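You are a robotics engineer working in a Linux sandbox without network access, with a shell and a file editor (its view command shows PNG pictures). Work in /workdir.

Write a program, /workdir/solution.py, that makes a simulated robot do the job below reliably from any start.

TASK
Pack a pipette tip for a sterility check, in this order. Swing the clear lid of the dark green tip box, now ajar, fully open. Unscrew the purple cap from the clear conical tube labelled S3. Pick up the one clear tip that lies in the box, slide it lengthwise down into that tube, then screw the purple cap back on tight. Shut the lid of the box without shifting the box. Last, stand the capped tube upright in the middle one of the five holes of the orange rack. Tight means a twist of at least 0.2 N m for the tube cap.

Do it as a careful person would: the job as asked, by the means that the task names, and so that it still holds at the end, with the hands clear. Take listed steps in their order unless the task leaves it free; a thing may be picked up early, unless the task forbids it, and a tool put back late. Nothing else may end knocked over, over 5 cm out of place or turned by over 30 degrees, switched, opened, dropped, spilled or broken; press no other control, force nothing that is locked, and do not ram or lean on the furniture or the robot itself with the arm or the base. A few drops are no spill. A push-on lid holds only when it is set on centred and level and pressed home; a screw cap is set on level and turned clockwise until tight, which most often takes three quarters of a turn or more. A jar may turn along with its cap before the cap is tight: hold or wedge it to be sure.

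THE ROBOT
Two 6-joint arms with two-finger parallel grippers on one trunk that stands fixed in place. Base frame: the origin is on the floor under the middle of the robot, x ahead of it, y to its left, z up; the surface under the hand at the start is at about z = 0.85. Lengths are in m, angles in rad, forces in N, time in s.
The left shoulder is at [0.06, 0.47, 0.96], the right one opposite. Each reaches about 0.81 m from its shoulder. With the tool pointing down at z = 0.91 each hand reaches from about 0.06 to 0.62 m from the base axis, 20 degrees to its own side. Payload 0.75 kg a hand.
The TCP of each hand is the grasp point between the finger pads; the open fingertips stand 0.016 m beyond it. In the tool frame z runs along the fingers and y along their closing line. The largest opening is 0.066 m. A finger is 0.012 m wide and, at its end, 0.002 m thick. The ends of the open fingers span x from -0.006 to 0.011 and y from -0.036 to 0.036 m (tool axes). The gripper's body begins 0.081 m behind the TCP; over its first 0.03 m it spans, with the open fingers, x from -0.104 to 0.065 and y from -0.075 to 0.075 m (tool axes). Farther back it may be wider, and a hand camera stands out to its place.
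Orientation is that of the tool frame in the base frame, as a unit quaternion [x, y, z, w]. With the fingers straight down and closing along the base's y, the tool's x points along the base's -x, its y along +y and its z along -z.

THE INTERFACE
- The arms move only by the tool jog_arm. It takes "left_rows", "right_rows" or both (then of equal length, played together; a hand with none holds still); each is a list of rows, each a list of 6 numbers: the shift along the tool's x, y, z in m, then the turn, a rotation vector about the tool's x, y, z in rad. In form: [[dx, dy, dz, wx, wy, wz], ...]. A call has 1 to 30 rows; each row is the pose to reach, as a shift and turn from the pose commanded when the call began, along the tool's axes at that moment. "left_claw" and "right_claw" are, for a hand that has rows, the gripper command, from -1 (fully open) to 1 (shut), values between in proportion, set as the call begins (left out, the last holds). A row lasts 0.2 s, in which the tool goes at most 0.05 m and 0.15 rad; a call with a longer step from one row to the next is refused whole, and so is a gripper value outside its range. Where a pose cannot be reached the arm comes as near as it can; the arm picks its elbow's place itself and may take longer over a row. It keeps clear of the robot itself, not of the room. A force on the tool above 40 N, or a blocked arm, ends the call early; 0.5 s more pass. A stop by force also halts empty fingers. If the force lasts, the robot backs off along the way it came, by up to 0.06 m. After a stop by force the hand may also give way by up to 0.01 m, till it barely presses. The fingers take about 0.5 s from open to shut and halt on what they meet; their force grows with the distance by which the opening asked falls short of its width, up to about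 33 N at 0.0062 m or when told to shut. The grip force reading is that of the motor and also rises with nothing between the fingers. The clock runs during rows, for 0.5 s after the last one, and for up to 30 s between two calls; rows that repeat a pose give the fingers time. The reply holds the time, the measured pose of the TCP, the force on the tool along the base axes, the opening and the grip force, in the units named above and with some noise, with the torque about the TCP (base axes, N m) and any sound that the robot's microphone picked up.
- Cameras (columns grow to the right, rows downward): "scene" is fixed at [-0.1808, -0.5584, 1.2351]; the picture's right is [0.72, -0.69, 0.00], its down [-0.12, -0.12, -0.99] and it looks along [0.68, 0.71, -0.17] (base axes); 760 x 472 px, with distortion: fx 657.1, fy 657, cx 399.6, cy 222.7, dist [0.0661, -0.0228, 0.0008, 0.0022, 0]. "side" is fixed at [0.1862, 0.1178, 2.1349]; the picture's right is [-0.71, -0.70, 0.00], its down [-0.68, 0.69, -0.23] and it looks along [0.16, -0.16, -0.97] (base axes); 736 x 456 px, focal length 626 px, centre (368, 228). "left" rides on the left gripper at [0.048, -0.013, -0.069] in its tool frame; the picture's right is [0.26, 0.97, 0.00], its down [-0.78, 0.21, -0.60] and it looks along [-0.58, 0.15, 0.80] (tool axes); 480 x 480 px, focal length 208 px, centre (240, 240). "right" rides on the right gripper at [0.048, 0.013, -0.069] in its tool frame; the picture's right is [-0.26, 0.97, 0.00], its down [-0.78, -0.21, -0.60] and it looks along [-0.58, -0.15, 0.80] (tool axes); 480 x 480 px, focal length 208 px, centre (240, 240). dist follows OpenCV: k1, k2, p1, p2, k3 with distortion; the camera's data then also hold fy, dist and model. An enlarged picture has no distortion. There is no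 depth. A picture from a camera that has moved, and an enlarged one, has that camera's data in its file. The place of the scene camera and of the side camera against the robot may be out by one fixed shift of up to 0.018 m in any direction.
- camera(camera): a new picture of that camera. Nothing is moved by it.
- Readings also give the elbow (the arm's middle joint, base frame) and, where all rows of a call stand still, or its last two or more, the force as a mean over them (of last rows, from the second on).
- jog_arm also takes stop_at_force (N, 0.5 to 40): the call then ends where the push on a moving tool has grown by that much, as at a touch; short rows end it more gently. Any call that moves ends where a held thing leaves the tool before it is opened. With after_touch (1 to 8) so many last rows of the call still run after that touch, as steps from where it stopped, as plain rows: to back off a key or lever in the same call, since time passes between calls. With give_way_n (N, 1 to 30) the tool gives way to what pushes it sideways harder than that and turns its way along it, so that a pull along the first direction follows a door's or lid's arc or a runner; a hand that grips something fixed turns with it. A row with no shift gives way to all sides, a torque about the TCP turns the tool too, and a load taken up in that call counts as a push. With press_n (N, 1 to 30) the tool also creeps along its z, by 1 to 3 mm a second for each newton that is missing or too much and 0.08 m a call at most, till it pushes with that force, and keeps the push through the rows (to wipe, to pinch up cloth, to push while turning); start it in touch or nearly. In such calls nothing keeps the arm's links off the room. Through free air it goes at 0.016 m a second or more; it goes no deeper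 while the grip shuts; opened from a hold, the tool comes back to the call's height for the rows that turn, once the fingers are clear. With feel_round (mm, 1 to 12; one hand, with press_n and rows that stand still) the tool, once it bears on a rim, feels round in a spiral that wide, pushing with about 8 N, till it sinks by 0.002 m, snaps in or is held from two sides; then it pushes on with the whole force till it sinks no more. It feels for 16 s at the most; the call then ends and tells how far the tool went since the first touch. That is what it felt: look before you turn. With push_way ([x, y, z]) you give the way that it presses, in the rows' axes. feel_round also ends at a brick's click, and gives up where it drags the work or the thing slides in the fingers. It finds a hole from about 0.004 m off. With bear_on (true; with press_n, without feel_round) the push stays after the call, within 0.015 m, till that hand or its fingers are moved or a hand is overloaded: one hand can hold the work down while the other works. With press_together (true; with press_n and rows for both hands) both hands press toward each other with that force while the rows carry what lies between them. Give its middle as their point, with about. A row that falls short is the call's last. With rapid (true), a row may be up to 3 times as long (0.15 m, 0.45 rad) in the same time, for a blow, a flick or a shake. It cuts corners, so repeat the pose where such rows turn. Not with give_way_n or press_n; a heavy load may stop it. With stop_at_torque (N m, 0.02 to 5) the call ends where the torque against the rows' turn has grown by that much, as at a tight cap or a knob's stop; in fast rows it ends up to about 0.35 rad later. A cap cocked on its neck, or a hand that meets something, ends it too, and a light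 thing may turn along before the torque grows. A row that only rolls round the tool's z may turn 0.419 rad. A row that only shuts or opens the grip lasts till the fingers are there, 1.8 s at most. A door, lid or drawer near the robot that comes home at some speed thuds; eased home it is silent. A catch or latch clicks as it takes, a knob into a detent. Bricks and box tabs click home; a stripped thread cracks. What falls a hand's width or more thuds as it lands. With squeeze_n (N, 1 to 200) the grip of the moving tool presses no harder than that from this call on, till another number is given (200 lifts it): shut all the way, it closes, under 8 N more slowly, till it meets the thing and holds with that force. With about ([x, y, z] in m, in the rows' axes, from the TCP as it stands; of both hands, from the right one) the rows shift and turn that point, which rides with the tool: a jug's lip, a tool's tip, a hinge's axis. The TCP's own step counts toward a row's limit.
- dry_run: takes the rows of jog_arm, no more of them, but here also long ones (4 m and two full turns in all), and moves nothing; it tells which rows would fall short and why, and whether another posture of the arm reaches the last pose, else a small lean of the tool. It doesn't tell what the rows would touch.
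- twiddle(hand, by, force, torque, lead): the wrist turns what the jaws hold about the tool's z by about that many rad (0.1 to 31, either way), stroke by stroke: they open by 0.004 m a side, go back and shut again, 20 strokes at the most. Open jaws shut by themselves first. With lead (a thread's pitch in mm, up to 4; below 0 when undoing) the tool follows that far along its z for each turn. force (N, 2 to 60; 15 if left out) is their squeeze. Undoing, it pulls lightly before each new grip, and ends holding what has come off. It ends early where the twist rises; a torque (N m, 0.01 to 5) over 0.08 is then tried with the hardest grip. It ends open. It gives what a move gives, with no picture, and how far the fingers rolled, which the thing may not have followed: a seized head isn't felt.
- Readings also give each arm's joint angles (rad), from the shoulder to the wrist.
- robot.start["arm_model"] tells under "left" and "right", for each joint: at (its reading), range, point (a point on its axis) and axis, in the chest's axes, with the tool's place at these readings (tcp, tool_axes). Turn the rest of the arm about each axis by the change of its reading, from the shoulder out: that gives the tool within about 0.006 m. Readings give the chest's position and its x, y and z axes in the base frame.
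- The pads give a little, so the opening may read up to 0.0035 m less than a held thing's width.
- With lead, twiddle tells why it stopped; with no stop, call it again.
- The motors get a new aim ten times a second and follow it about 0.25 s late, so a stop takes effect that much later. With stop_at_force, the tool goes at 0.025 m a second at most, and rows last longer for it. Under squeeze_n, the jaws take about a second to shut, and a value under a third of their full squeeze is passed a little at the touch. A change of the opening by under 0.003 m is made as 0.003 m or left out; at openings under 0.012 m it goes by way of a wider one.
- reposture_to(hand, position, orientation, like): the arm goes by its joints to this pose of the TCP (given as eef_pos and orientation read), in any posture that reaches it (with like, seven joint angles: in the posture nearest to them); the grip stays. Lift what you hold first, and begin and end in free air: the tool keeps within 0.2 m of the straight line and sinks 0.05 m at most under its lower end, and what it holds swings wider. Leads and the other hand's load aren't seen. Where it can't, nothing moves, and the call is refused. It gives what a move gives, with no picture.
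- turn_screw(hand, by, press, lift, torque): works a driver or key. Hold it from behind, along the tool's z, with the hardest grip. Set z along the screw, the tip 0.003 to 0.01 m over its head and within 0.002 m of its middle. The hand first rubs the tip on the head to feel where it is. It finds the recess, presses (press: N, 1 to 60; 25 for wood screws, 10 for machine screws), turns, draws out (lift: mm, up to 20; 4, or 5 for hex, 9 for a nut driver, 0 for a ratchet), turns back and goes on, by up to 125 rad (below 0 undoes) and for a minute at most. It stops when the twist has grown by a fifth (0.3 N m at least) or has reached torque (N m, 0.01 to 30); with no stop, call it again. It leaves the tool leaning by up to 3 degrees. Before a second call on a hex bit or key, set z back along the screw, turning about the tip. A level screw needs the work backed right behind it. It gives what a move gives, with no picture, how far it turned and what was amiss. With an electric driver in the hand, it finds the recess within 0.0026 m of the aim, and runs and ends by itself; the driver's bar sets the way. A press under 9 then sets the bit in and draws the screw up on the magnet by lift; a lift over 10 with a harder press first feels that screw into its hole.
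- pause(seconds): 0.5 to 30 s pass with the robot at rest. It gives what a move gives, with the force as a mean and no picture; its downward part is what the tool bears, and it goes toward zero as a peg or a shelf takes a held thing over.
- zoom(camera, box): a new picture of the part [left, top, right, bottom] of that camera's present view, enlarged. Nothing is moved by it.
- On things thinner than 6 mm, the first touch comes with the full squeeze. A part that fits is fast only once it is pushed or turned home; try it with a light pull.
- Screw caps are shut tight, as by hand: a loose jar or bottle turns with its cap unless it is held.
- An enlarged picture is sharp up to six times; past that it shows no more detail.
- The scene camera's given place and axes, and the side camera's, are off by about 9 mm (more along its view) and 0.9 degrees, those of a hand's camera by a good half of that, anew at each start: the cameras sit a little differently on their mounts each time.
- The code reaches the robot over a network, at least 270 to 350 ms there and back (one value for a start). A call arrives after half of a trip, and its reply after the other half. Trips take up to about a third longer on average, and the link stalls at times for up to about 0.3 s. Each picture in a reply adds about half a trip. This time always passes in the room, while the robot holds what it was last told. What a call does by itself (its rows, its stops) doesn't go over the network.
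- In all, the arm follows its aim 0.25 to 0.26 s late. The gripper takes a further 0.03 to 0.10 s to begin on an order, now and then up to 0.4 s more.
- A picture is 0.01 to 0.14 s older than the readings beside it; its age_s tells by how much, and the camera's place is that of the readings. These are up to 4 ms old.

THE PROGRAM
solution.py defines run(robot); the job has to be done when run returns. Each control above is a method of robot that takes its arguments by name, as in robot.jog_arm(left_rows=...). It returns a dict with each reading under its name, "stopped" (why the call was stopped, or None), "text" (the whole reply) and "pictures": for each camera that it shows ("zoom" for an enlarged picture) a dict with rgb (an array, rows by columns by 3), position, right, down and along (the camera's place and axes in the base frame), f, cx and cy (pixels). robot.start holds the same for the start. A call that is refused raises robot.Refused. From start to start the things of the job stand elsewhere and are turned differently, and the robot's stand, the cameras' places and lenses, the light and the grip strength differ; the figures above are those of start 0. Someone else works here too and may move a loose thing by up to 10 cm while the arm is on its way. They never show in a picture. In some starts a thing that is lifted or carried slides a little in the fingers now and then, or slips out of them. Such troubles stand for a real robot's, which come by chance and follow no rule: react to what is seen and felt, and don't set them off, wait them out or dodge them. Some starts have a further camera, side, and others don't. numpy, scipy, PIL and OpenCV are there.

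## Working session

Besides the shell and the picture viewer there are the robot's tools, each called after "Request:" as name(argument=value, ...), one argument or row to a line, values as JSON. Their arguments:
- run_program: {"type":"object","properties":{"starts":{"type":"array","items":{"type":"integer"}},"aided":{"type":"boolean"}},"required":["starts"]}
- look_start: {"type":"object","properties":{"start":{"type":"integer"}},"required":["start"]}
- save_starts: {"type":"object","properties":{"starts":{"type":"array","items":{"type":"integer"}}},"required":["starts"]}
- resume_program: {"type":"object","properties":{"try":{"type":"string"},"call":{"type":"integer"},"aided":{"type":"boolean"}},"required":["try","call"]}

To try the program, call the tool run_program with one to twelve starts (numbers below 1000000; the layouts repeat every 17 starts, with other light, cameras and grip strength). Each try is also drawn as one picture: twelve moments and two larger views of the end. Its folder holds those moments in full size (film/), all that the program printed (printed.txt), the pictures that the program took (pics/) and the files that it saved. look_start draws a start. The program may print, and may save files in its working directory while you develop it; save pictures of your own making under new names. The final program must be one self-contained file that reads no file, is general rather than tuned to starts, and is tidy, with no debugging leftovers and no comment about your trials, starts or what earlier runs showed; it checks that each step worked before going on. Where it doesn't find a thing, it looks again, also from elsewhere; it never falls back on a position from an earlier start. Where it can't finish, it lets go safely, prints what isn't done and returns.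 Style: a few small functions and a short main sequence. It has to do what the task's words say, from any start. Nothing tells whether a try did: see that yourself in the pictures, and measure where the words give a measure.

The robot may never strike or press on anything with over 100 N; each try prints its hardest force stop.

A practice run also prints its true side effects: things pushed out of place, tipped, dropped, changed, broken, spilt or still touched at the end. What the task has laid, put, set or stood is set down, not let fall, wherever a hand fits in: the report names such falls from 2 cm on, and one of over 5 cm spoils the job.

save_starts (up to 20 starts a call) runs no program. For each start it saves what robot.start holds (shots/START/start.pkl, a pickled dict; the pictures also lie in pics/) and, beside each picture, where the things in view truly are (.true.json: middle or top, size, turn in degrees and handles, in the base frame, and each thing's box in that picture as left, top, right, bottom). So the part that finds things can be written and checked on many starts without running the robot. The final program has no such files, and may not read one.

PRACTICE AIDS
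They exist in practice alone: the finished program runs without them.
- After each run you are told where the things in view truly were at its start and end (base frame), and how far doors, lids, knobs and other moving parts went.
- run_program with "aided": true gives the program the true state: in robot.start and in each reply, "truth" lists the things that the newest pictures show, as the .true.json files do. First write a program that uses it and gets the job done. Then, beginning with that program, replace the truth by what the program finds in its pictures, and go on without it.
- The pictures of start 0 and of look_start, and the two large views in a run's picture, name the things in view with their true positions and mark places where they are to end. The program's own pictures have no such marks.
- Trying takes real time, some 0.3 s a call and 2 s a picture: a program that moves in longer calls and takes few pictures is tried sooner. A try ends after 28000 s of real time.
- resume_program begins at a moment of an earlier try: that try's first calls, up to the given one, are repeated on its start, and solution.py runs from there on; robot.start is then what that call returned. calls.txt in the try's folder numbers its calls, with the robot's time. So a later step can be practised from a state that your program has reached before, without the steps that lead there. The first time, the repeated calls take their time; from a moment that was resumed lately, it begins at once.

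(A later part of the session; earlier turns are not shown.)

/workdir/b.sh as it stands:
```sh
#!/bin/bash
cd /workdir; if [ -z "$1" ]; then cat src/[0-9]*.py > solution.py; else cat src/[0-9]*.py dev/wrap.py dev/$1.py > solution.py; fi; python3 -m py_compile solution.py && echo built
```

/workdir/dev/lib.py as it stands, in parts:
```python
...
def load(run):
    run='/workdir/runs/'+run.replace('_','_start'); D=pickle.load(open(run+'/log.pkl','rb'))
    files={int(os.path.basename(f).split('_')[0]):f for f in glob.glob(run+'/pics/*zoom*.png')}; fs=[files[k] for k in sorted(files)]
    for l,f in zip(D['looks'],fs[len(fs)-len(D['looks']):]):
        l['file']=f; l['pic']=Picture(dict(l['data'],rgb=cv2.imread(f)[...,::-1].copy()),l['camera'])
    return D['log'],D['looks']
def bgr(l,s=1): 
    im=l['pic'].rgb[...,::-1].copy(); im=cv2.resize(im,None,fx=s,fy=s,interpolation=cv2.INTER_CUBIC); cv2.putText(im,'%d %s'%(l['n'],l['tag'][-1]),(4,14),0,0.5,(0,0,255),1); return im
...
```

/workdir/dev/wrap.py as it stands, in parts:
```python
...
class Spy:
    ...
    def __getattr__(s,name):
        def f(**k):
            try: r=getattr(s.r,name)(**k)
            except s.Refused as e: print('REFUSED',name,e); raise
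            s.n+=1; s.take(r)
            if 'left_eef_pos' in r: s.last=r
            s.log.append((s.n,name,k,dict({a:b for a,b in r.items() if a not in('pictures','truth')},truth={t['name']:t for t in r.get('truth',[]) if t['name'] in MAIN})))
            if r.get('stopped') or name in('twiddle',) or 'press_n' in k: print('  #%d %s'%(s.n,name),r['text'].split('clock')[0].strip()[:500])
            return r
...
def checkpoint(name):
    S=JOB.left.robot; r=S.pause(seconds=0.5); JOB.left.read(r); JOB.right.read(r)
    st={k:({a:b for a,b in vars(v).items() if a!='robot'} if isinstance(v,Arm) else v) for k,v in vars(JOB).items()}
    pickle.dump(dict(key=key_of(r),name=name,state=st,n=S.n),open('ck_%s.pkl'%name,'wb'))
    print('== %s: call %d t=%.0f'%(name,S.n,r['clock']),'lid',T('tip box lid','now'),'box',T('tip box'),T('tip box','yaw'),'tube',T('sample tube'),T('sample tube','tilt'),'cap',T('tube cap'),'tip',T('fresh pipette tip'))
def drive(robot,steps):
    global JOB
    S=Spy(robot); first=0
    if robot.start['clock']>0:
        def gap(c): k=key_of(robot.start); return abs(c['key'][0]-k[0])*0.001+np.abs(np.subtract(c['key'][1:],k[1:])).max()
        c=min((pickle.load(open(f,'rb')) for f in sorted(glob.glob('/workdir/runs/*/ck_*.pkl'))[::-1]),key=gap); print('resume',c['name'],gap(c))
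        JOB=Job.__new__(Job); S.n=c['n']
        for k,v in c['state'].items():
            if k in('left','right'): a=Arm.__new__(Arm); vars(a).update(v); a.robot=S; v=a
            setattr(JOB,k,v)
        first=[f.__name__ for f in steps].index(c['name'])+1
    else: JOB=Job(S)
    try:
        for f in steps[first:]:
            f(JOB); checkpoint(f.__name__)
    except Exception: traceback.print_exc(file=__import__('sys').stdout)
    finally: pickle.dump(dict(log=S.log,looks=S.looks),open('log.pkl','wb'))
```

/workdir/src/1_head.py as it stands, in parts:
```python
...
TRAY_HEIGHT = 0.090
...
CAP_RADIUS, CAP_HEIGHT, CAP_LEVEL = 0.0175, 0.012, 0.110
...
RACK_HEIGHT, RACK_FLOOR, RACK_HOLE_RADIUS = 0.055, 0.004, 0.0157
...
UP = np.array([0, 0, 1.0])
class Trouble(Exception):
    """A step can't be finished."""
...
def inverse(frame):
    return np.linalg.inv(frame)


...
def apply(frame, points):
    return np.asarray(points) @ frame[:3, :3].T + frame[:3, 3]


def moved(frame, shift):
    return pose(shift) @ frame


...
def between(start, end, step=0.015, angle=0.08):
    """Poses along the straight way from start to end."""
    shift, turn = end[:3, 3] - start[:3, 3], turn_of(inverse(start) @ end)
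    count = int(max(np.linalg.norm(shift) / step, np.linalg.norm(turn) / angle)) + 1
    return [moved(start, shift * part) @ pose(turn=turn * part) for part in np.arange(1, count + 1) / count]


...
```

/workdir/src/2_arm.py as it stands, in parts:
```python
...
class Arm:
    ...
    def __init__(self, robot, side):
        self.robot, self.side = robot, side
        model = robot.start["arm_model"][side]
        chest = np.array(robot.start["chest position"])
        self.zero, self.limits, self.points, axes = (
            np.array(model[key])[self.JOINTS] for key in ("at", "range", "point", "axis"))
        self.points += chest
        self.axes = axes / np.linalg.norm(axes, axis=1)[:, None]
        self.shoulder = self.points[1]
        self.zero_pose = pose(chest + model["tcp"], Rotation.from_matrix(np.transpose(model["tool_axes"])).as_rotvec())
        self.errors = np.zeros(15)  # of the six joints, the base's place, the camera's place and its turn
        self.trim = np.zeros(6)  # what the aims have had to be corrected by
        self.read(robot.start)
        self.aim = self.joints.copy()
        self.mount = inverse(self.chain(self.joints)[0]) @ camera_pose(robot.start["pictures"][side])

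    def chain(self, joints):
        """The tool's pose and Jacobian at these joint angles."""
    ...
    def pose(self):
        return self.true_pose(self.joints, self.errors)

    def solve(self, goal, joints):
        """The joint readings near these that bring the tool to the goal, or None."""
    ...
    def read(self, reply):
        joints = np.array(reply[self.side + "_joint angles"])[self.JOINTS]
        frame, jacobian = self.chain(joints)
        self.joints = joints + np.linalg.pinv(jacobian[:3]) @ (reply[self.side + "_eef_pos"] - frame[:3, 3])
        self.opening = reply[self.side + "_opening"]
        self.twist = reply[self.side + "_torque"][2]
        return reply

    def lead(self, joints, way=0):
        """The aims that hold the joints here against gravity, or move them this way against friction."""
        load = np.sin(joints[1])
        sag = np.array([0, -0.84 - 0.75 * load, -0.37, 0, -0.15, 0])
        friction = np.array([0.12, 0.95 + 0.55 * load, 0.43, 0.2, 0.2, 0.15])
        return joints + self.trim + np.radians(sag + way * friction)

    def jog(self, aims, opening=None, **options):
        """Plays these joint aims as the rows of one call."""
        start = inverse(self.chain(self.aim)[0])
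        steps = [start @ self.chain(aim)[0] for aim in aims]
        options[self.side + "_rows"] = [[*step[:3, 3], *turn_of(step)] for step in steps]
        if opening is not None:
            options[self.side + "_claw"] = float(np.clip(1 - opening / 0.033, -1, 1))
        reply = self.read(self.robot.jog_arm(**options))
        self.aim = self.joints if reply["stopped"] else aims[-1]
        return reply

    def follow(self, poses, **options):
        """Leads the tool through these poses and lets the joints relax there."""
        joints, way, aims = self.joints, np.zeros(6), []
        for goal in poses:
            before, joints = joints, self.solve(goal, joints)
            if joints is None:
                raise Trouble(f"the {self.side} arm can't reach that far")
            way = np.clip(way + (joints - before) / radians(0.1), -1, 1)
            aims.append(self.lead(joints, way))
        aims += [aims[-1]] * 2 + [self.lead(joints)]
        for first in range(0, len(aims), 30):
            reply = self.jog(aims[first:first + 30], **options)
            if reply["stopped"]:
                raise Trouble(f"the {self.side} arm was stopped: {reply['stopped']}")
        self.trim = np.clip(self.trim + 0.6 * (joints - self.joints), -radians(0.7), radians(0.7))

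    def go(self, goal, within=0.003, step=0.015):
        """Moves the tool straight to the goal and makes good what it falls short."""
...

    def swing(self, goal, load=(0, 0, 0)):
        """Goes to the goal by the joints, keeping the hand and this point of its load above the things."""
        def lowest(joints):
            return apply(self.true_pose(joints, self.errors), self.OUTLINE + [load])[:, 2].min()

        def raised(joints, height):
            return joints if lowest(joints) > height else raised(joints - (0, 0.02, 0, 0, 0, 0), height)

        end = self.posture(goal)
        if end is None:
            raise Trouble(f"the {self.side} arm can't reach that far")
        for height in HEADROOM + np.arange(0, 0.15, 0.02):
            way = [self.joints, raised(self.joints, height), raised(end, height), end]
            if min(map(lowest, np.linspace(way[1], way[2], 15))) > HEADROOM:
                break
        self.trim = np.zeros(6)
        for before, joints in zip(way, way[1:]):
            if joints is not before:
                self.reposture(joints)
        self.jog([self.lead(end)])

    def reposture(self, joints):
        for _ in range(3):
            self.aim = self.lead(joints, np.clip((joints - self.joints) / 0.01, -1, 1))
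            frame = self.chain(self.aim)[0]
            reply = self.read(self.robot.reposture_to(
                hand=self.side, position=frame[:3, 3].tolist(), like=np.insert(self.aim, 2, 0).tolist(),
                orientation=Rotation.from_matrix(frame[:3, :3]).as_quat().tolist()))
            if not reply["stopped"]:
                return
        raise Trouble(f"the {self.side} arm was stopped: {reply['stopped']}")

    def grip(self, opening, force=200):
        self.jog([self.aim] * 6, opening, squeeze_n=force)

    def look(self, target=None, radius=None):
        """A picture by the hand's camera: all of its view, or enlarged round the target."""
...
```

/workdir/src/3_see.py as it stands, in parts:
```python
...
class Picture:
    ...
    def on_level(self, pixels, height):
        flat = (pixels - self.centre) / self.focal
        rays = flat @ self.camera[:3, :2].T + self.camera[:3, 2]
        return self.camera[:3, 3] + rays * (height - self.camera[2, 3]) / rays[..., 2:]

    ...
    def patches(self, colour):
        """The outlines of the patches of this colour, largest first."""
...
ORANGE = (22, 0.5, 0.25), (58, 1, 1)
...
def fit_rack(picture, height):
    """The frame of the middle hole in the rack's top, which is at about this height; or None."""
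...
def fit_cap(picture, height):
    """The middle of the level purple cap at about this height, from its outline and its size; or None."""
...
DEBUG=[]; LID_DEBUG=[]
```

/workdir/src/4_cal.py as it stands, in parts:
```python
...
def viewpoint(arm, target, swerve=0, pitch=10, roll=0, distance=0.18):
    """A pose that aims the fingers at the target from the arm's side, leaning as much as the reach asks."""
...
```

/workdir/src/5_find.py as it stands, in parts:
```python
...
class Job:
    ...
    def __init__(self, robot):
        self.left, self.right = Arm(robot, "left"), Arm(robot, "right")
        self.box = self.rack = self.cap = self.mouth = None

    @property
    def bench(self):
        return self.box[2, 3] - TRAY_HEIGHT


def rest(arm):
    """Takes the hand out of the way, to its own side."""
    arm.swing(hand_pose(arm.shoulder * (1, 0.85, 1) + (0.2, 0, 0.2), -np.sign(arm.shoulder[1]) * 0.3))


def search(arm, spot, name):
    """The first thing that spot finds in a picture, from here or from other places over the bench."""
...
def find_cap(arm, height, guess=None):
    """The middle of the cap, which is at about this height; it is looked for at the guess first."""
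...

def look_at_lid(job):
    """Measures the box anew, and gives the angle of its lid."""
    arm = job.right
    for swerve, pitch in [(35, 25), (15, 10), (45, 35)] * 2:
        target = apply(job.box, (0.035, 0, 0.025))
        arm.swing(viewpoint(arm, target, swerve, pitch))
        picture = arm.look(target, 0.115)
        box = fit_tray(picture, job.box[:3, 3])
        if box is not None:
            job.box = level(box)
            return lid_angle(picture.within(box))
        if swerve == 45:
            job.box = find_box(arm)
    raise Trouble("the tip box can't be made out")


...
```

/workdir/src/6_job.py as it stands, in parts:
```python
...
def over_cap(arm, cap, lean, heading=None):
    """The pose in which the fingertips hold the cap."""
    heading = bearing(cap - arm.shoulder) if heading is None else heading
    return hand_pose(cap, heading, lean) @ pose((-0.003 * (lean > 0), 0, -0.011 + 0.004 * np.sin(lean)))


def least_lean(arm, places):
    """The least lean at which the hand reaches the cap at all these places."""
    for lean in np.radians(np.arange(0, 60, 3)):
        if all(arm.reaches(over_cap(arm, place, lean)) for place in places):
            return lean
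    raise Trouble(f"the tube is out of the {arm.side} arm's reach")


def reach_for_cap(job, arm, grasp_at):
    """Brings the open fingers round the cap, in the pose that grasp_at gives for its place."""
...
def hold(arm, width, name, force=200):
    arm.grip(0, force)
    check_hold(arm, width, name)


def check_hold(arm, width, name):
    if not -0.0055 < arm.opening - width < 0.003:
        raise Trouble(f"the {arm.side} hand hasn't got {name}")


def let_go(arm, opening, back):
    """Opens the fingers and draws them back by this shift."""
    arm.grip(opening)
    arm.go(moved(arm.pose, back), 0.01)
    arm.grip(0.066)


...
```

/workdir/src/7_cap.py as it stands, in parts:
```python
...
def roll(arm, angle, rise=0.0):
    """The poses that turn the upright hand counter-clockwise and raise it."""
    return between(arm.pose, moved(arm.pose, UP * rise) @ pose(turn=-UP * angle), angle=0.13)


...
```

```bash
cd /workdir; python3 dev/tr.py 012_2 163 238 tube,cap,tip | grep -v "miss\|zoom" | cut -c1-220 | sed 's/jog_ar //; s/\[ */[/g' | awk '{if(NR>4)print}'; cat > dev/lk.py <<'EOF'
exec(open('/workdir/dev/lib.py').read())
ims=[]
for spec in sys.argv[2:]:
    run,lo,hi=spec.split(':'); L,looks=load(run); ims+=[bgr(l) for l in looks if int(lo)<=l['n']<=int(hi)]
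c=int(sys.argv[1])
while len(ims)%c: ims.append(ims[0]*0)
im=np.vstack([np.hstack(ims[i:i+c]) for i in range(0,len(ims),c)]); s=min(1,1600/im.shape[1]); cv2.imwrite('v/a.png',cv2.resize(im,None,fx=s,fy=s,interpolation=cv2.INTER_AREA))
EOF
python3 dev/lk.py 4 011_2:154:162 012_2:163:238
```

```text
167 repost r t=316 rows=0 p=[0.2925 -0.0495  1.0671] op=0.0085 F=[-3 -5  4] Tz=-0.03 q6=0.02 tube[0.29, -0.034, 0.911] y141.0 t1 cap[0.286, -0.176, 0.856] y-168.0 t0 tip[0.29, -0.035, 1.03] y39.0 t179
168 r t=318 rows=1 p=[0.2934 -0.0497  1.0653] op=0.0085 F=[1 -1 -2] Tz=0.06 q6=0.02 tube[0.29, -0.034, 0.911] y141.0 t1 cap[0.286, -0.176, 0.856] y-168.0 t0 tip[0.291, -0.035, 1.028] y39.0 t179
169 r t=319 rows=5 p=[0.2933 -0.0499  1.048 ] op=0.0085 F=[0  2 -3] Tz=-0.06 q6=0.03 tube[0.29, -0.034, 0.911] y141.0 t1 cap[0.286, -0.176, 0.856] y-168.0 t0 tip[0.29, -0.035, 1.011] y39.0 t180
170 r t=321 rows=4 p=[0.2942 -0.0506  1.0513] op=0.0085 F=[2 1 0] Tz=0.06 q6=0.02 tube[0.29, -0.034, 0.911] y141.0 t1 cap[0.286, -0.176, 0.856] y-168.0 t0 tip[0.291, -0.035, 1.014] y39.0 t179
171 r t=323 rows=4 p=[0.2926 -0.0497  1.0485] op=0.0085 F=[-1  2 -5] Tz=-0.07 q6=0.03 tube[0.29, -0.034, 0.911] y141.0 t1 cap[0.286, -0.176, 0.856] y-168.0 t0 tip[0.29, -0.035, 1.012] y39.0 t179
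174 r t=327 rows=12 p=[0.2935 -0.0506  0.9795] op=0.0085 F=[-1  2 -3] Tz=-0.04 q6=0.02 tube[0.29, -0.034, 0.911] y141.0 t1 cap[0.286, -0.176, 0.856] y-168.0 t0 tip[0.289, -0.036, 0.943] y39.0 t179
176 r t=330 rows=6 p=[0.2936 -0.0506  0.9799] op=0.0205 F=[0  2 -2] Tz=-0.07 q6=0.03 tube[0.29, -0.034, 0.911] y141.0 t1 cap[0.286, -0.176, 0.856] y-168.0 t0 tip[0.291, -0.038, 0.905] y39.0 t175
178 r t=332 rows=7 p=[0.2696 -0.0936  1.0014] op=0.0205 F=[0  0 -4] Tz=-0.06 q6=0.02 tube[0.29, -0.034, 0.911] y141.0 t1 cap[0.286, -0.176, 0.856] y-168.0 t0 tip[0.291, -0.038, 0.905] y39.0 t175
179 r t=335 rows=6 p=[0.2697 -0.0935  1.0014] op=0.0660 F=[-1  1  1] Tz=-0.09 q6=0.02 tube[0.29, -0.034, 0.911] y141.0 t1 cap[0.286, -0.176, 0.856] y-168.0 t0 tip[0.291, -0.038, 0.905] y39.0 t175
182 pause r t=337 rows=0 p=[0.2698 -0.0935  1.0017] op=0.0660 F=[-1  0  0] Tz=-0.05 q6=0.02 tube[0.29, -0.034, 0.911] y141.0 t1 cap[0.286, -0.176, 0.856] y-168.0 t0 tip[0.291, -0.038, 0.905] y39.0 t175
183 repost r t=339 rows=0 p=[0.2417 -0.1449  1.1803] op=0.0660 F=[1  7 -8] Tz=-0.04 q6=0.03 tube[0.29, -0.034, 0.911] y141.0 t1 cap[0.286, -0.176, 0.856] y-168.0 t0 tip[0.291, -0.038, 0.905] y39.0 t175
184 repost r t=342 rows=0 p=[0.2719 -0.1941  1.0883] op=0.0660 F=[-6 -8 -8] Tz=0.03 q6=0.93 tube[0.29, -0.034, 0.911] y141.0 t1 cap[0.286, -0.176, 0.856] y-168.0 t0 tip[0.291, -0.038, 0.905] y39.0 t175
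185 repost r t=344 rows=0 p=[0.2858 -0.1767  0.9293] op=0.0660 F=[-2 -1  5] Tz=0.06 q6=0.94 tube[0.29, -0.034, 0.911] y141.0 t1 cap[0.286, -0.176, 0.856] y-168.0 t0 tip[0.291, -0.038, 0.905] y39.0 t175
186 r t=345 rows=1 p=[0.2852 -0.1766  0.9282] op=0.0660 F=[0  0 -1] Tz=-0.02 q6=0.94 tube[0.29, -0.034, 0.911] y141.0 t1 cap[0.286, -0.176, 0.856] y-168.0 t0 tip[0.291, -0.038, 0.905] y39.0 t175
188 r t=347 rows=6 p=[0.2853 -0.1765  0.9275] op=0.0499 F=[5 7 2] Tz=0.01 q6=0.93 tube[0.29, -0.034, 0.911] y141.0 t1 cap[0.286, -0.176, 0.856] y-168.0 t0 tip[0.291, -0.038, 0.905] y39.0 t175
189 r t=349 rows=6 p=[0.2865 -0.1776  0.8862] op=0.0499 F=[0  0 -2] Tz=0.03 q6=0.93 tube[0.29, -0.034, 0.911] y141.0 t1 cap[0.286, -0.176, 0.856] y-168.0 t0 tip[0.291, -0.038, 0.905] y39.0 t175
190 r t=351 rows=4 p=[0.2879 -0.1753  0.8893] op=0.0499 F=[5 8 0] Tz=0.02 q6=0.93 tube[0.29, -0.034, 0.911] y141.0 t1 cap[0.286, -0.176, 0.856] y-168.0 t0 tip[0.291, -0.038, 0.905] y39.0 t175
191 r t=352 rows=4 p=[0.287  -0.1775  0.8881] op=0.0499 F=[3  4 -1] Tz=0.04 q6=0.93 tube[0.29, -0.034, 0.911] y141.0 t1 cap[0.286, -0.176, 0.856] y-168.0 t0 tip[0.291, -0.038, 0.905] y39.0 t175
192 r t=354 rows=6 p=[0.2853 -0.1779  0.8661] op=0.0499 F=[0 -1 -4] Tz=0.06 q6=0.93 tube[0.29, -0.034, 0.911] y141.0 t1 cap[0.286, -0.176, 0.856] y-168.0 t0 tip[0.291, -0.038, 0.905] y39.0 t175
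193 r t=356 rows=4 p=[0.2878 -0.1768  0.8664] op=0.0499 F=[3  3 -1] Tz=-0.01 q6=0.93 tube[0.29, -0.034, 0.911] y141.0 t1 cap[0.286, -0.176, 0.856] y-168.0 t0 tip[0.291, -0.038, 0.905] y39.0 t175
194 r t=358 rows=4 p=[0.2856 -0.1776  0.8665] op=0.0499 F=[-4 -2 -3] Tz=-0.02 q6=0.93 tube[0.29, -0.034, 0.911] y141.0 t1 cap[0.286, -0.176, 0.856] y-168.0 t0 tip[0.291, -0.038, 0.905] y39.0 t175
195 r t=359 rows=4 p=[0.2872 -0.1772  0.8666] op=0.0499 F=[1  1 -3] Tz=0.02 q6=0.94 tube[0.29, -0.034, 0.911] y141.0 t1 cap[0.286, -0.176, 0.856] y-168.0 t0 tip[0.291, -0.038, 0.905] y39.0 t175
196 r t=362 rows=6 p=[0.2872 -0.1771  0.8667] op=0.0340 F=[3 1 0] Tz=0.05 q6=0.94 tube[0.29, -0.034, 0.911] y141.0 t1 cap[0.286, -0.175, 0.856] y-168.0 t0 tip[0.291, -0.038, 0.905] y39.0 t175
197 r t=365 rows=13 p=[0.2873 -0.1762  1.0007] op=0.0340 F=[6 8 3] Tz=-0.03 q6=0.94 tube[0.29, -0.034, 0.911] y141.0 t1 cap[0.288, -0.175, 0.99] y-168.0 t0 tip[0.291, -0.038, 0.905] y39.0 t175
198 r t=369 rows=17 p=[0.2906 -0.0388  0.9972] op=0.0340 F=[0 -1 -2] Tz=0.00 q6=0.02 tube[0.29, -0.034, 0.911] y141.0 t1 cap[0.291, -0.037, 0.987] y-106.0 t0 tip[0.291, -0.038, 0.905] y39.0 t175
199 r t=371 rows=4 p=[0.2897 -0.0389  0.9841] op=0.0340 F=[2 2 0] Tz=-0.01 q6=0.02 tube[0.29, -0.034, 0.911] y141.0 t1 cap[0.29, -0.037, 0.974] y-106.0 t0 tip[0.291, -0.038, 0.905] y39.0 t175
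200 r t=372 rows=4 p=[0.2905 -0.0365  0.987 ] op=0.0340 F=[6 13  4] Tz=-0.02 q6=0.03 tube[0.29, -0.034, 0.911] y141.0 t1 cap[0.291, -0.035, 0.977] y-107.0 t1 tip[0.291, -0.038, 0.905] y39.0 t175
201 r t=374 rows=4 p=[0.2891 -0.0395  0.9841] op=0.0340 F=[-5 -7 -6] Tz=0.01 q6=0.03 tube[0.29, -0.034, 0.911] y141.0 t1 cap[0.289, -0.038, 0.974] y-106.0 t0 tip[0.291, -0.038, 0.905] y39.0 t175
202 r t=376 rows=4 p=[0.29   -0.0383  0.9848] op=0.0340 F=[2  3 -1] Tz=-0.02 q6=0.02 tube[0.29, -0.034, 0.911] y141.0 t1 cap[0.29, -0.037, 0.975] y-106.0 t0 tip[0.291, -0.038, 0.905] y39.0 t175
205 r t=379 rows=8 p=[0.2891 -0.0363  0.975 ] op=0.0340 F=[5 10  8] Tz=-0.03 q6=0.03 tube[0.289, -0.033, 0.907] y141.0 t2 cap[0.289, -0.035, 0.965] y-107.0 t1 tip[0.288, -0.037, 0.9] y40.0 t174
207 pause r t=381 rows=0 p=[0.2895 -0.0361  0.9748] op=0.0340 F=[7 12  6] Tz=-0.02 q6=0.03 tube[0.29, -0.033, 0.907] y141.0 t2 cap[0.29, -0.035, 0.965] y-107.0 t2 tip[0.289, -0.036, 0.9] y40.0 t174
208 r t=383 rows=6 p=[0.2894 -0.0363  0.9745] op=0.0340 F=[-4 -7 -5] Tz=0.09 q6=0.37 tube[0.289, -0.033, 0.907] y141.0 t2 cap[0.289, -0.034, 0.965] y-126.0 t1 tip[0.288, -0.037, 0.9] y40.0 t174
209 r t=385 rows=6 p=[0.2896 -0.0364  0.9745] op=0.0340 F=[-4 -8 -4] Tz=0.03 q6=0.72 tube[0.289, -0.033, 0.907] y141.0 t1 cap[0.289, -0.034, 0.965] y-146.0 t1 tip[0.289, -0.037, 0.9] y40.0 t174
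210 r t=387 rows=6 p=[0.29   -0.0368  0.9748] op=0.0340 F=[-2 -3 -1] Tz=0.10 q6=1.07 tube[0.29, -0.033, 0.907] y141.0 t1 cap[0.289, -0.034, 0.965] y-166.0 t1 tip[0.289, -0.037, 0.901] y40.0 t174
211 r t=389 rows=6 p=[0.2901 -0.037   0.9747] op=0.0340 F=[3 5 3] Tz=0.05 q6=1.42 tube[0.29, -0.033, 0.908] y141.0 t1 cap[0.29, -0.034, 0.965] y174.0 t1 tip[0.289, -0.037, 0.901] y40.0 t174
212 r t=391 rows=6 p=[0.2902 -0.0371  0.9747] op=0.0340 F=[-2 -6 -3] Tz=0.06 q6=1.77 tube[0.29, -0.033, 0.908] y141.0 t1 cap[0.29, -0.034, 0.965] y154.0 t1 tip[0.289, -0.037, 0.901] y40.0 t174
213 r t=393 rows=6 p=[0.29   -0.0371  0.974 ] op=0.0340 F=[-5 -11  -6] Tz=0.05 q6=2.12 tube[0.29, -0.033, 0.908] y141.0 t1 cap[0.29, -0.034, 0.964] y134.0 t1 tip[0.289, -0.037, 0.901] y40.0 t174
214 r t=395 rows=6 p=[0.2899 -0.0371  0.9739] op=0.0340 F=[-3 -6 -3] Tz=0.04 q6=2.47 tube[0.29, -0.033, 0.908] y141.0 t1 cap[0.29, -0.034, 0.964] y114.0 t1 tip[0.289, -0.037, 0.901] y40.0 t175
215 r t=397 rows=6 p=[0.2898 -0.037   0.9739] op=0.0340 F=[1 2 1] Tz=0.11 q6=2.81 tube[0.291, -0.033, 0.908] y141.0 t1 cap[0.29, -0.034, 0.964] y94.0 t1 tip[0.29, -0.036, 0.901] y40.0 t175
216 r t=399 rows=6 p=[0.2903 -0.0372  0.9735] op=0.0460 F=[5 9 4] Tz=0.03 q6=2.82 tube[0.291, -0.033, 0.908] y141.0 t1 cap[0.29, -0.034, 0.964] y94.0 t1 tip[0.29, -0.037, 0.901] y40.0 t175
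217 r t=406 rows=30 p=[0.2916 -0.0387  0.9707] op=0.0460 F=[1 0 3] Tz=0.02 q6=0.43 tube[0.29, -0.033, 0.909] y141.0 t1 cap[0.29, -0.034, 0.965] y94.0 t1 tip[0.289, -0.037, 0.902] y40.0 t175
218 r t=409 rows=8 p=[0.2912 -0.0388  0.9712] op=0.0460 F=[-2 -5 -4] Tz=-0.02 q6=0.03 tube[0.29, -0.033, 0.909] y141.0 t1 cap[0.29, -0.034, 0.965] y94.0 t1 tip[0.289, -0.037, 0.902] y40.0 t175
219 r t=410 rows=4 p=[0.2888 -0.0379  0.9709] op=0.0460 F=[6 12  3] Tz=0.01 q6=0.03 tube[0.29, -0.033, 0.909] y141.0 t1 cap[0.29, -0.034, 0.965] y94.0 t1 tip[0.289, -0.037, 0.902] y40.0 t175
220 r t=412 rows=4 p=[0.2897 -0.0393  0.9735] op=0.0460 F=[-1 -3 -4] Tz=0.02 q6=0.03 tube[0.29, -0.033, 0.909] y141.0 t1 cap[0.29, -0.034, 0.965] y94.0 t1 tip[0.289, -0.037, 0.903] y40.0 t175
221 r t=414 rows=6 p=[0.2886 -0.0389  0.974 ] op=0.0336 F=[-3 -7  0] Tz=-0.07 q6=0.02 tube[0.29, -0.033, 0.91] y141.0 t1 cap[0.29, -0.034, 0.966] y94.0 t1 tip[0.289, -0.037, 0.903] y40.0 t175
222 r t=416 rows=6 p=[0.2878 -0.0383  0.974 ] op=0.0336 F=[5 12  4] Tz=0.07 q6=0.36 tube[0.29, -0.033, 0.91] y141.0 t1 cap[0.29, -0.034, 0.966] y75.0 t1 tip[0.289, -0.037, 0.903] y40.0 t175
223 r t=418 rows=6 p=[0.287  -0.0377  0.974 ] op=0.0336 F=[-2 -6  0] Tz=0.05 q6=0.71 tube[0.29, -0.034, 0.91] y141.0 t1 cap[0.29, -0.034, 0.966] y55.0 t1 tip[0.289, -0.037, 0.903] y40.0 t175
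224 r t=420 rows=6 p=[0.2864 -0.0371  0.974 ] op=0.0336 F=[-3 -2  0] Tz=0.05 q6=1.06 tube[0.29, -0.034, 0.91] y141.0 t1 cap[0.29, -0.034, 0.966] y35.0 t1 tip[0.289, -0.038, 0.903] y40.0 t175
225 r t=422 rows=6 p=[0.2859 -0.0366  0.974 ] op=0.0336 F=[0 3 1] Tz=0.07 q6=1.41 tube[0.289, -0.034, 0.91] y140.0 t1 cap[0.289, -0.035, 0.966] y15.0 t0 tip[0.288, -0.038, 0.904] y40.0 t175
226 r t=424 rows=6 p=[0.2859 -0.0357  0.9741] op=0.0336 F=[1 7 1] Tz=0.07 q6=1.75 tube[0.289, -0.034, 0.911] y140.0 t1 cap[0.289, -0.035, 0.966] y-5.0 t0 tip[0.288, -0.038, 0.904] y40.0 t175
227 r t=426 rows=6 p=[0.2861 -0.0353  0.9739] op=0.0336 F=[1  4 -1] Tz=0.08 q6=2.10 tube[0.288, -0.035, 0.911] y140.0 t0 cap[0.288, -0.035, 0.965] y-25.0 t0 tip[0.287, -0.039, 0.904] y40.0 t175
228 r t=428 rows=6 p=[0.2867 -0.0352  0.9736] op=0.0336 F=[-3 -4  1] Tz=0.08 q6=2.46 tube[0.288, -0.035, 0.911] y140.0 t0 cap[0.288, -0.035, 0.965] y-45.0 t0 tip[0.287, -0.039, 0.904] y40.0 t175
229 r t=430 rows=6 p=[0.2875 -0.0351  0.9729] op=0.0336 F=[2 7 0] Tz=0.08 q6=2.81 tube[0.288, -0.035, 0.91] y140.0 t1 cap[0.288, -0.035, 0.964] y-65.0 t1 tip[0.287, -0.039, 0.903] y40.0 t175
230 r t=433 rows=6 p=[0.2875 -0.0369  0.9729] op=0.0465 F=[0  0 -3] Tz=0.00 q6=2.81 tube[0.289, -0.034, 0.91] y140.0 t1 cap[0.289, -0.035, 0.965] y-65.0 t1 tip[0.288, -0.038, 0.903] y40.0 t175
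231 r t=440 rows=30 p=[0.2919 -0.0399  0.9723] op=0.0465 F=[4 7 4] Tz=-0.02 q6=0.43 tube[0.289, -0.034, 0.91] y140.0 t1 cap[0.289, -0.035, 0.965] y-65.0 t1 tip[0.288, -0.038, 0.904] y40.0 t175
232 r t=442 rows=8 p=[0.2907 -0.0413  0.9676] op=0.0465 F=[7 13  1] Tz=0.01 q6=0.03 tube[0.289, -0.034, 0.91] y140.0 t1 cap[0.289, -0.034, 0.965] y-65.0 t1 tip[0.288, -0.038, 0.904] y40.0 t175
233 r t=444 rows=4 p=[0.2887 -0.0378  0.976 ] op=0.0465 F=[4 7 1] Tz=0.01 q6=0.03 tube[0.289, -0.034, 0.91] y140.0 t1 cap[0.289, -0.034, 0.965] y-65.0 t1 tip[0.288, -0.038, 0.904] y40.0 t175
234 r t=445 rows=4 p=[0.2904 -0.0395  0.9733] op=0.0465 F=[0 -1 -2] Tz=0.00 q6=0.02 tube[0.289, -0.034, 0.91] y140.0 t1 cap[0.289, -0.034, 0.965] y-64.0 t1 tip[0.288, -0.038, 0.904] y40.0 t175
235 r t=448 rows=6 p=[0.2887 -0.0382  0.9734] op=0.0334 F=[0 1 0] Tz=-0.04 q6=0.02 tube[0.29, -0.034, 0.91] y141.0 t1 cap[0.29, -0.034, 0.965] y-64.0 t1 tip[0.289, -0.037, 0.904] y40.0 t175
236 r t=450 rows=6 p=[0.2882 -0.038   0.9735] op=0.0334 F=[-2 -2  0] Tz=0.10 q6=0.37 tube[0.29, -0.034, 0.911] y141.0 t1 cap[0.29, -0.034, 0.965] y-83.0 t1 tip[0.289, -0.038, 0.904] y40.0 t175
237 r t=452 rows=6 p=[0.2868 -0.0372  0.9737] op=0.0334 F=[0 0 0] Tz=0.35 q6=0.70 tube[0.289, -0.033, 0.911] y136.0 t1 cap[0.289, -0.034, 0.965] y-102.0 t1 tip[0.288, -0.037, 0.904] y36.0 t175
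238 pause r t=453 rows=0 p=[0.2868 -0.0372  0.9738] op=0.0334 F=[0 0 0] Tz=0.33 q6=0.70 tube[0.289, -0.033, 0.911] y136.0 t1 cap[0.289, -0.034, 0.965] y-102.0 t1 tip[0.288, -0.037, 0.904] y36.0 t175
```

View /workdir/v/a.png

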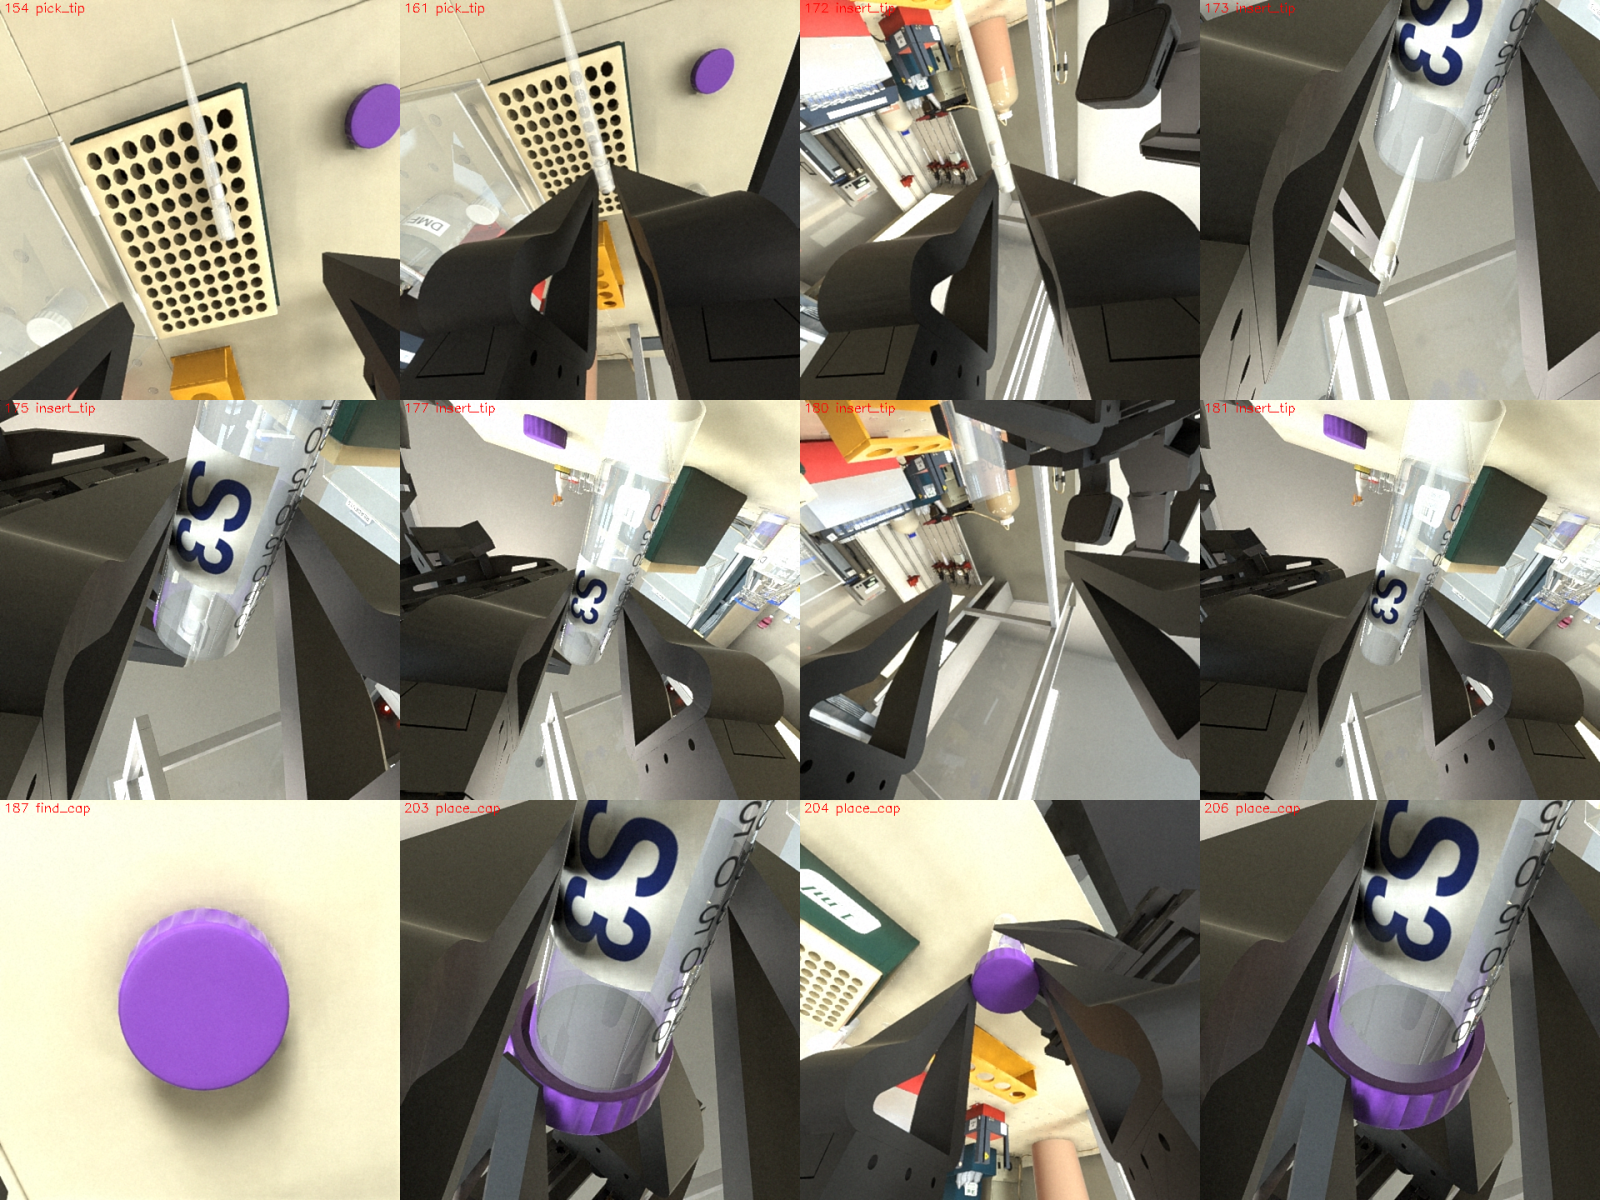

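```bash
cd /workdir && python3 - <<'EOF'
s=open('src/2_arm.py').read()
a=s.index('    def reposture('); b=s.index('    def grip')
s=s[:a]+'''    def reposture(self, joints, tries=4):
        """Goes straight to these joint angles; in two legs where that is refused or stopped."""
        aim = self.lead(joints, np.clip((joints - self.joints) / 0.01, -1, 1))
        frame = self.chain(aim)[0]
        try:
            reply = self.call("reposture_to", hand=self.side, position=frame[:3, 3].tolist(), like=np.insert(aim, 2, 0).tolist(),
                              orientation=Rotation.from_matrix(frame[:3, :3]).as_quat().tolist())
            self.aim, hitch = (self.joints if reply["stopped"] else aim), reply["stopped"]
        except self.robot.Refused as refusal:
            hitch = str(refusal)
        if hitch and not tries:
            raise Trouble(f"the {self.side} arm can't get there: {hitch}")
        if hitch:
            self.reposture((self.joints + joints) / 2, tries - 1)
            self.reposture(joints, tries - 1)

'''+s[b:]
s=s.replace('''        self.twist = reply[self.side + "_torque"][2]
        return reply
''','''        self.twist = reply[self.side + "_torque"][2]

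    def call(self, control, **arguments):
        reply = getattr(self.robot, control)(**arguments)
        self.read(reply)
        self.other.read(reply)
        return reply
''')
s=s.replace('reply = self.read(self.robot.jog_arm(**options))','reply = self.call("jog_arm", **options)')
s=s.replace('self.robot, self.side = robot, side','self.robot, self.side, self.other = robot, side, None')
s=s.replace('''            if reply["stopped"]:
                raise Trouble(f"the {self.side} arm was stopped: {reply['stopped']}")
        self.trim''','''            if reply["stopped"] and "stop_at_torque" in options:
                return
            if reply["stopped"]:
                raise Trouble(f"the {self.side} arm was stopped: {reply['stopped']}")
        self.trim''')
s=s.replace('''    def swing(self''','''    def bear_down(self, depth):
        """Leaves the aim this far under the tool, so that it rests on what it holds."""
        self.jog([self.lead(self.solve(moved(self.pose, -UP * depth), self.joints))])

    def swing(self''')
open('src/2_arm.py','w').write(s)
s=open('src/5_find.py').read()
s=s.replace('''        self.box = self.rack = self.cap = self.mouth = None
''','''        self.left.other, self.right.other = self.right, self.left
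        self.box = self.rack = self.cap = self.seat_in_hand = None
''').replace('''        return self.box[2, 3] - TRAY_HEIGHT
''','''        return self.box[2, 3] - TRAY_HEIGHT

    @property
    def seat(self):
        """Where the middle of the cap belongs on the tube that the left hand holds."""
        return apply(self.left.pose, self.seat_in_hand)
''')
s=s.replace('''def look_at_lid''','''def find_rack(arm, height):
    def spot(picture):
        for outline in picture.patches(ORANGE)[:2]:
            rack = fit_rack(arm.look(picture.on_level(outline.mean(0), height), 0.13), height)
            if rack is not None:
                return rack
        return None

    return search(arm, spot, "the orange rack")


def look_at_lid''')
open('src/5_find.py','w').write(s)
s=open('dev/wrap.py').read()
s=s.replace("if a!='robot'}","if a not in('robot','other')}").replace("        first=[f.__name__","        JOB.left.other,JOB.right.other=JOB.right,JOB.left\n        first=[f.__name__")
s=s.replace("if r.get('stopped') or name in('twiddle',) or 'press_n' in k: print('  #%d %s'%(s.n,name),r['text'].split('clock')[0].strip()[:500])","ex=[x for x in r['text'].split('\\n') if x and not x.startswith(('left_','right_','chest','clock'))]\n            if ex and name!='zoom': print('  #%d'%s.n,'; '.join(ex)[:200])")
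open('dev/wrap.py','w').write(s)
EOF
cat > src/7_rack.py <<'EOF'
def stand_tube_in_rack(job):
    arm, height = job.left, job.bench + RACK_HEIGHT
    arm.swing(viewpoint(arm, apply(job.box, (0.03, 0.22, -0.035)), 0, 10, 0, 0.2))
    job.rack = find_rack(arm, height)
    print('rack', apply(inverse(job.box), job.rack[:3, 3]))
    above = job.rack[:3, 3] + UP * (CAP_LEVEL + 0.012)
    lean = least_lean(arm, [job.cap + UP * 0.06, above])
    reach_for_cap(job, arm, lambda cap: over_cap(arm, cap, lean))
    hold(arm, 2 * CAP_RADIUS, "the tube")
    held = inverse(over_cap(arm, job.cap, lean)) @ arm.pose
    held[1, 3] = 0
    arm.look(job.cap - UP * 0.05, 0.07)
    arm.follow(between(arm.pose, moved(arm.pose, UP * 0.012), 0.004))
    corner = np.array([job.cap[0], above[1], job.cap[2] + 0.012])
    arm.follow(between(arm.pose, over_cap(arm, corner, lean) @ held, 0.01))
    corner[2] = above[2]
    arm.follow(between(arm.pose, over_cap(arm, corner, lean) @ held, 0.01))
    arm.look()
    arm.go(over_cap(arm, above, lean) @ held, 0.002, 0.01)
    check_hold(arm, 2 * CAP_RADIUS, "the tube")
    rack = fit_rack(arm.look(job.rack[:3, 3], 0.12), height)
    print('rack again', None if rack is None else rack[:3, 3] - job.rack[:3, 3], DEBUG[-1], 'cap', fit_cap(arm.look(above, 0.04), above[2]) - above)
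    arm.go(over_cap(arm, above - UP * 0.008, lean) @ held, 0.001, 0.004)
    arm.look(job.rack[:3, 3], 0.04)
    goal = over_cap(arm, above - UP * 0.024, lean) @ held
    arm.follow(between(arm.pose, goal, 0.002))
    print('in by', goal[:3, 3] - arm.pose[:3, 3])
    arm.go(over_cap(arm, above - UP * (0.013 + RACK_HEIGHT - RACK_FLOOR), lean) @ held, 0.003, 0.005)
    let_go(arm, 0.05, UP * 0.06)
    print('stands', find_cap(arm, job.bench + CAP_LEVEL, above - UP * 0.063) - job.rack[:3, 3])
    rest(arm)
EOF
mv src/7_cap.py src/6_zcap.py; cat > dev/x4.py <<'EOF'
def tighten(job):
    a=job.right
    for k in range(4):
        a.follow(roll(a,radians(-5))); print('tw',a.twist)
    a.follow(roll(a,radians(2)))
    for k in range(5):
        a.follow(roll(a,radians(5))); print('back',a.twist)
    a.follow(between(a.pose,a.pose@pose(turn=UP*1.5),angle=0.1),stop_at_torque=0.15); print('stop',a.twist)
    for k in range(12):
        a.follow(roll(a,radians(-6))); print('tw',a.twist)
        if a.twist>0.38: break
    let_go(a,0.048,UP*0.06); job.cap=find_cap(a,job.cap[2]+0.105,job.mouth); rest(a)
    l=job.left; l.follow(between(l.pose,moved(l.pose,-UP*0.005),0.002)); let_go(l,0.055,l.pose[:3,2]*-0.06); rest(l)
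def old_tighten(job): pass
old_tighten.__name__='tighten'; tighten.__name__='tighten2'
def run(robot): drive(robot,[survey,open_lid,bring_tube_near,hold_tube,unscrew_cap,park_cap,pick_tip,insert_tip,place_cap,old_tighten,tighten,shut_lid,stand_tube_in_rack])
EOF
./b.sh x4
```

```text
built
```

Request:
resume_program(
  try="012_start2",
  call=238,
  aided=true,
)

```text
start 2: the program ran to its end; ended at 626 s after 94 calls; force stops 0; side effects: none; picture: runs/013_start2/film.png
truly, at the start (base frame, m): tip box lid middle [0.437, -0.15, 0.972], turned to 29.8 degrees (shut 0.0, open 115.0); sample tube middle [0.46, -0.037, 0.906], turned 147.0 degrees; fresh pipette tip middle [0.399, -0.194, 0.943], turned 8.0 degrees; tube rack hole 3 top [0.463, 0.11, 0.854], turned -90.0 degrees; tip box middle [0.42, -0.15, 0.895], turned -90.0 degrees; tube cap middle [0.46, -0.037, 0.96], turned 147.0 degrees; sample pot cap middle [0.569, -0.096, 0.901], turned -90.0 degrees; pipette plunger middle [0.59, -0.45, 1.096], slid to -0.0 (shut 0.0, open 0.014); dispensing stand middle [0.41, 0.725, 0.98], turned -90.0 degrees; sample pot middle [0.569, -0.096, 0.877], turned -90.0 degrees; hand pipette middle [0.59, -0.45, 0.985], turned -90.0 degrees; glass vial middle [0.62, -0.011, 0.943], turned -77.0 degrees; glass vial middle [0.62, 0.005, 0.943], turned -64.0 degrees; glass vial middle [0.62, 0.021, 0.943], turned -101.0 degrees; tube rack middle [0.463, 0.11, 0.877], turned -90.0 degrees
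truly, at the end (base frame, m): tip box lid middle [0.415, -0.146, 0.95], turned to -0.0 degrees (shut 0.0, open 115.0); sample tube middle [0.462, 0.108, 0.91], turned 143.0 degrees; fresh pipette tip middle [0.465, 0.108, 0.904], turned 42.0 degrees; tube rack hole 3 top [0.462, 0.11, 0.854], turned -90.0 degrees; pipette plunger middle [0.59, -0.45, 1.096], slid to -0.0 (shut 0.0, open 0.014); hand pipette middle [0.59, -0.45, 0.985], turned -90.0 degrees; tip box middle [0.416, -0.146, 0.895], turned -90.0 degrees; tube cap middle [0.462, 0.108, 0.965], turned -97.0 degrees; pipette stand middle [0.59, -0.45, 0.959], turned -90.0 degrees
truly, parts that move: tip box lid turns from 0 (shut) to 115 (open) degrees: 29.8 at the start, -0 to 115 on the way, -0 at the end; pipette plunger slides from 0 (shut) to 14 (open) mm: -0 at the start, -0 to -0 on the way, -0 at the end; tip drawer slides from 0 (shut) to 380 (open) mm: 0 at the start, 0 to 0 on the way, 0 at the end
12, -1.222]
  #286 right joints allow a turn about the tool's z of: [4.712, -1.222]
  #287 right joints allow a turn about the tool's z of: [4.712, -1.222]
  #290 right joints allow a turn about the tool's z of: [3.84, -2.094]
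lid 2.5
  #293 right joints allow a turn about the tool's z of: [2.967, -2.967]
== shut_lid: call 294 t=557 lid -0.0 box [0.416, -0.146, 0.895] -90.0 tube [0.288, -0.03, 0.906] 0 cap [0.288, -0.03, 0.961] tip [0.291, -0.032, 0.9]
  #296 left joints allow a turn about the tool's z of: [2.967, -2.967]
rack [ 0.0462  0.2547 -0.0364]
  #301 left joints allow a turn about the tool's z of: [2.967, -2.967]
  #303 left joints allow a turn about the tool's z of: [2.967, -2.967]
  #304 left joints allow a turn about the tool's z of: [2.967, -2.967]
  #305 left joints allow a turn about the tool's z of: [2.967, -2.967]
  #306 left joints allow a turn about the tool's z of: [2.967, -2.967]
  #307 left joints allow a turn about the tool's z of: [2.967, -2.967]
  #308 left joints allow a turn about the tool's z of: [2.967, -2.967]
  #310 left joints allow a turn about the tool's z of: [2.967, -2.967]
  #311 left joints allow a turn about the tool's z of: [2.967, -2.967]
  #312 left joints allow a turn about the tool's z of: [2.967, -2.967]
  #314 left joints allow a turn about the tool's z of: [2.967, -2.967]
rack again [-0.0001  0.0004  0.0005] (0.02783781662583351, np.float64(0.6692307692307692), np.float64(0.09811731879667915)) cap [-0.0005 -0.0001  0.0024]
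  #317 left joints allow a turn about the tool's z of: [2.967, -2.967]
  #318 left joints allow a turn about the tool's z of: [2.967, -2.967]
  #319 left joints allow a turn about the tool's z of: [2.967, -2.967]
  #320 left joints allow a turn about the tool's z of: [2.967, -2.967]
  #321 left joints allow a turn about the tool's z of: [2.967, -2.967]
  #323 left joints allow a turn about the tool's z of: [2.967, -2.967]
in by [ 0.0004 -0.0003  0.0001]
  #324 left joints allow a turn about the tool's z of: [2.967, -2.967]
  #325 left joints allow a turn about the tool's z of: [2.967, -2.967]
  #326 left joints allow a turn about the tool's z of: [2.967, -2.967]
  #327 left joints allow a turn about the tool's z of: [2.967, -2.967]
stands [-0.0007 -0.0017  0.0585]
  #331 left joints allow a turn about the tool's z of: [2.967, -2.967]
== stand_tube_in_rack: call 332 t=626 lid -0.0 box [0.416, -0.146, 0.895] -90.0 tube [0.462, 0.108, 0.91] 0 cap [0.462, 0.108, 0.965] tip [0.465, 0.108, 0.904]
```

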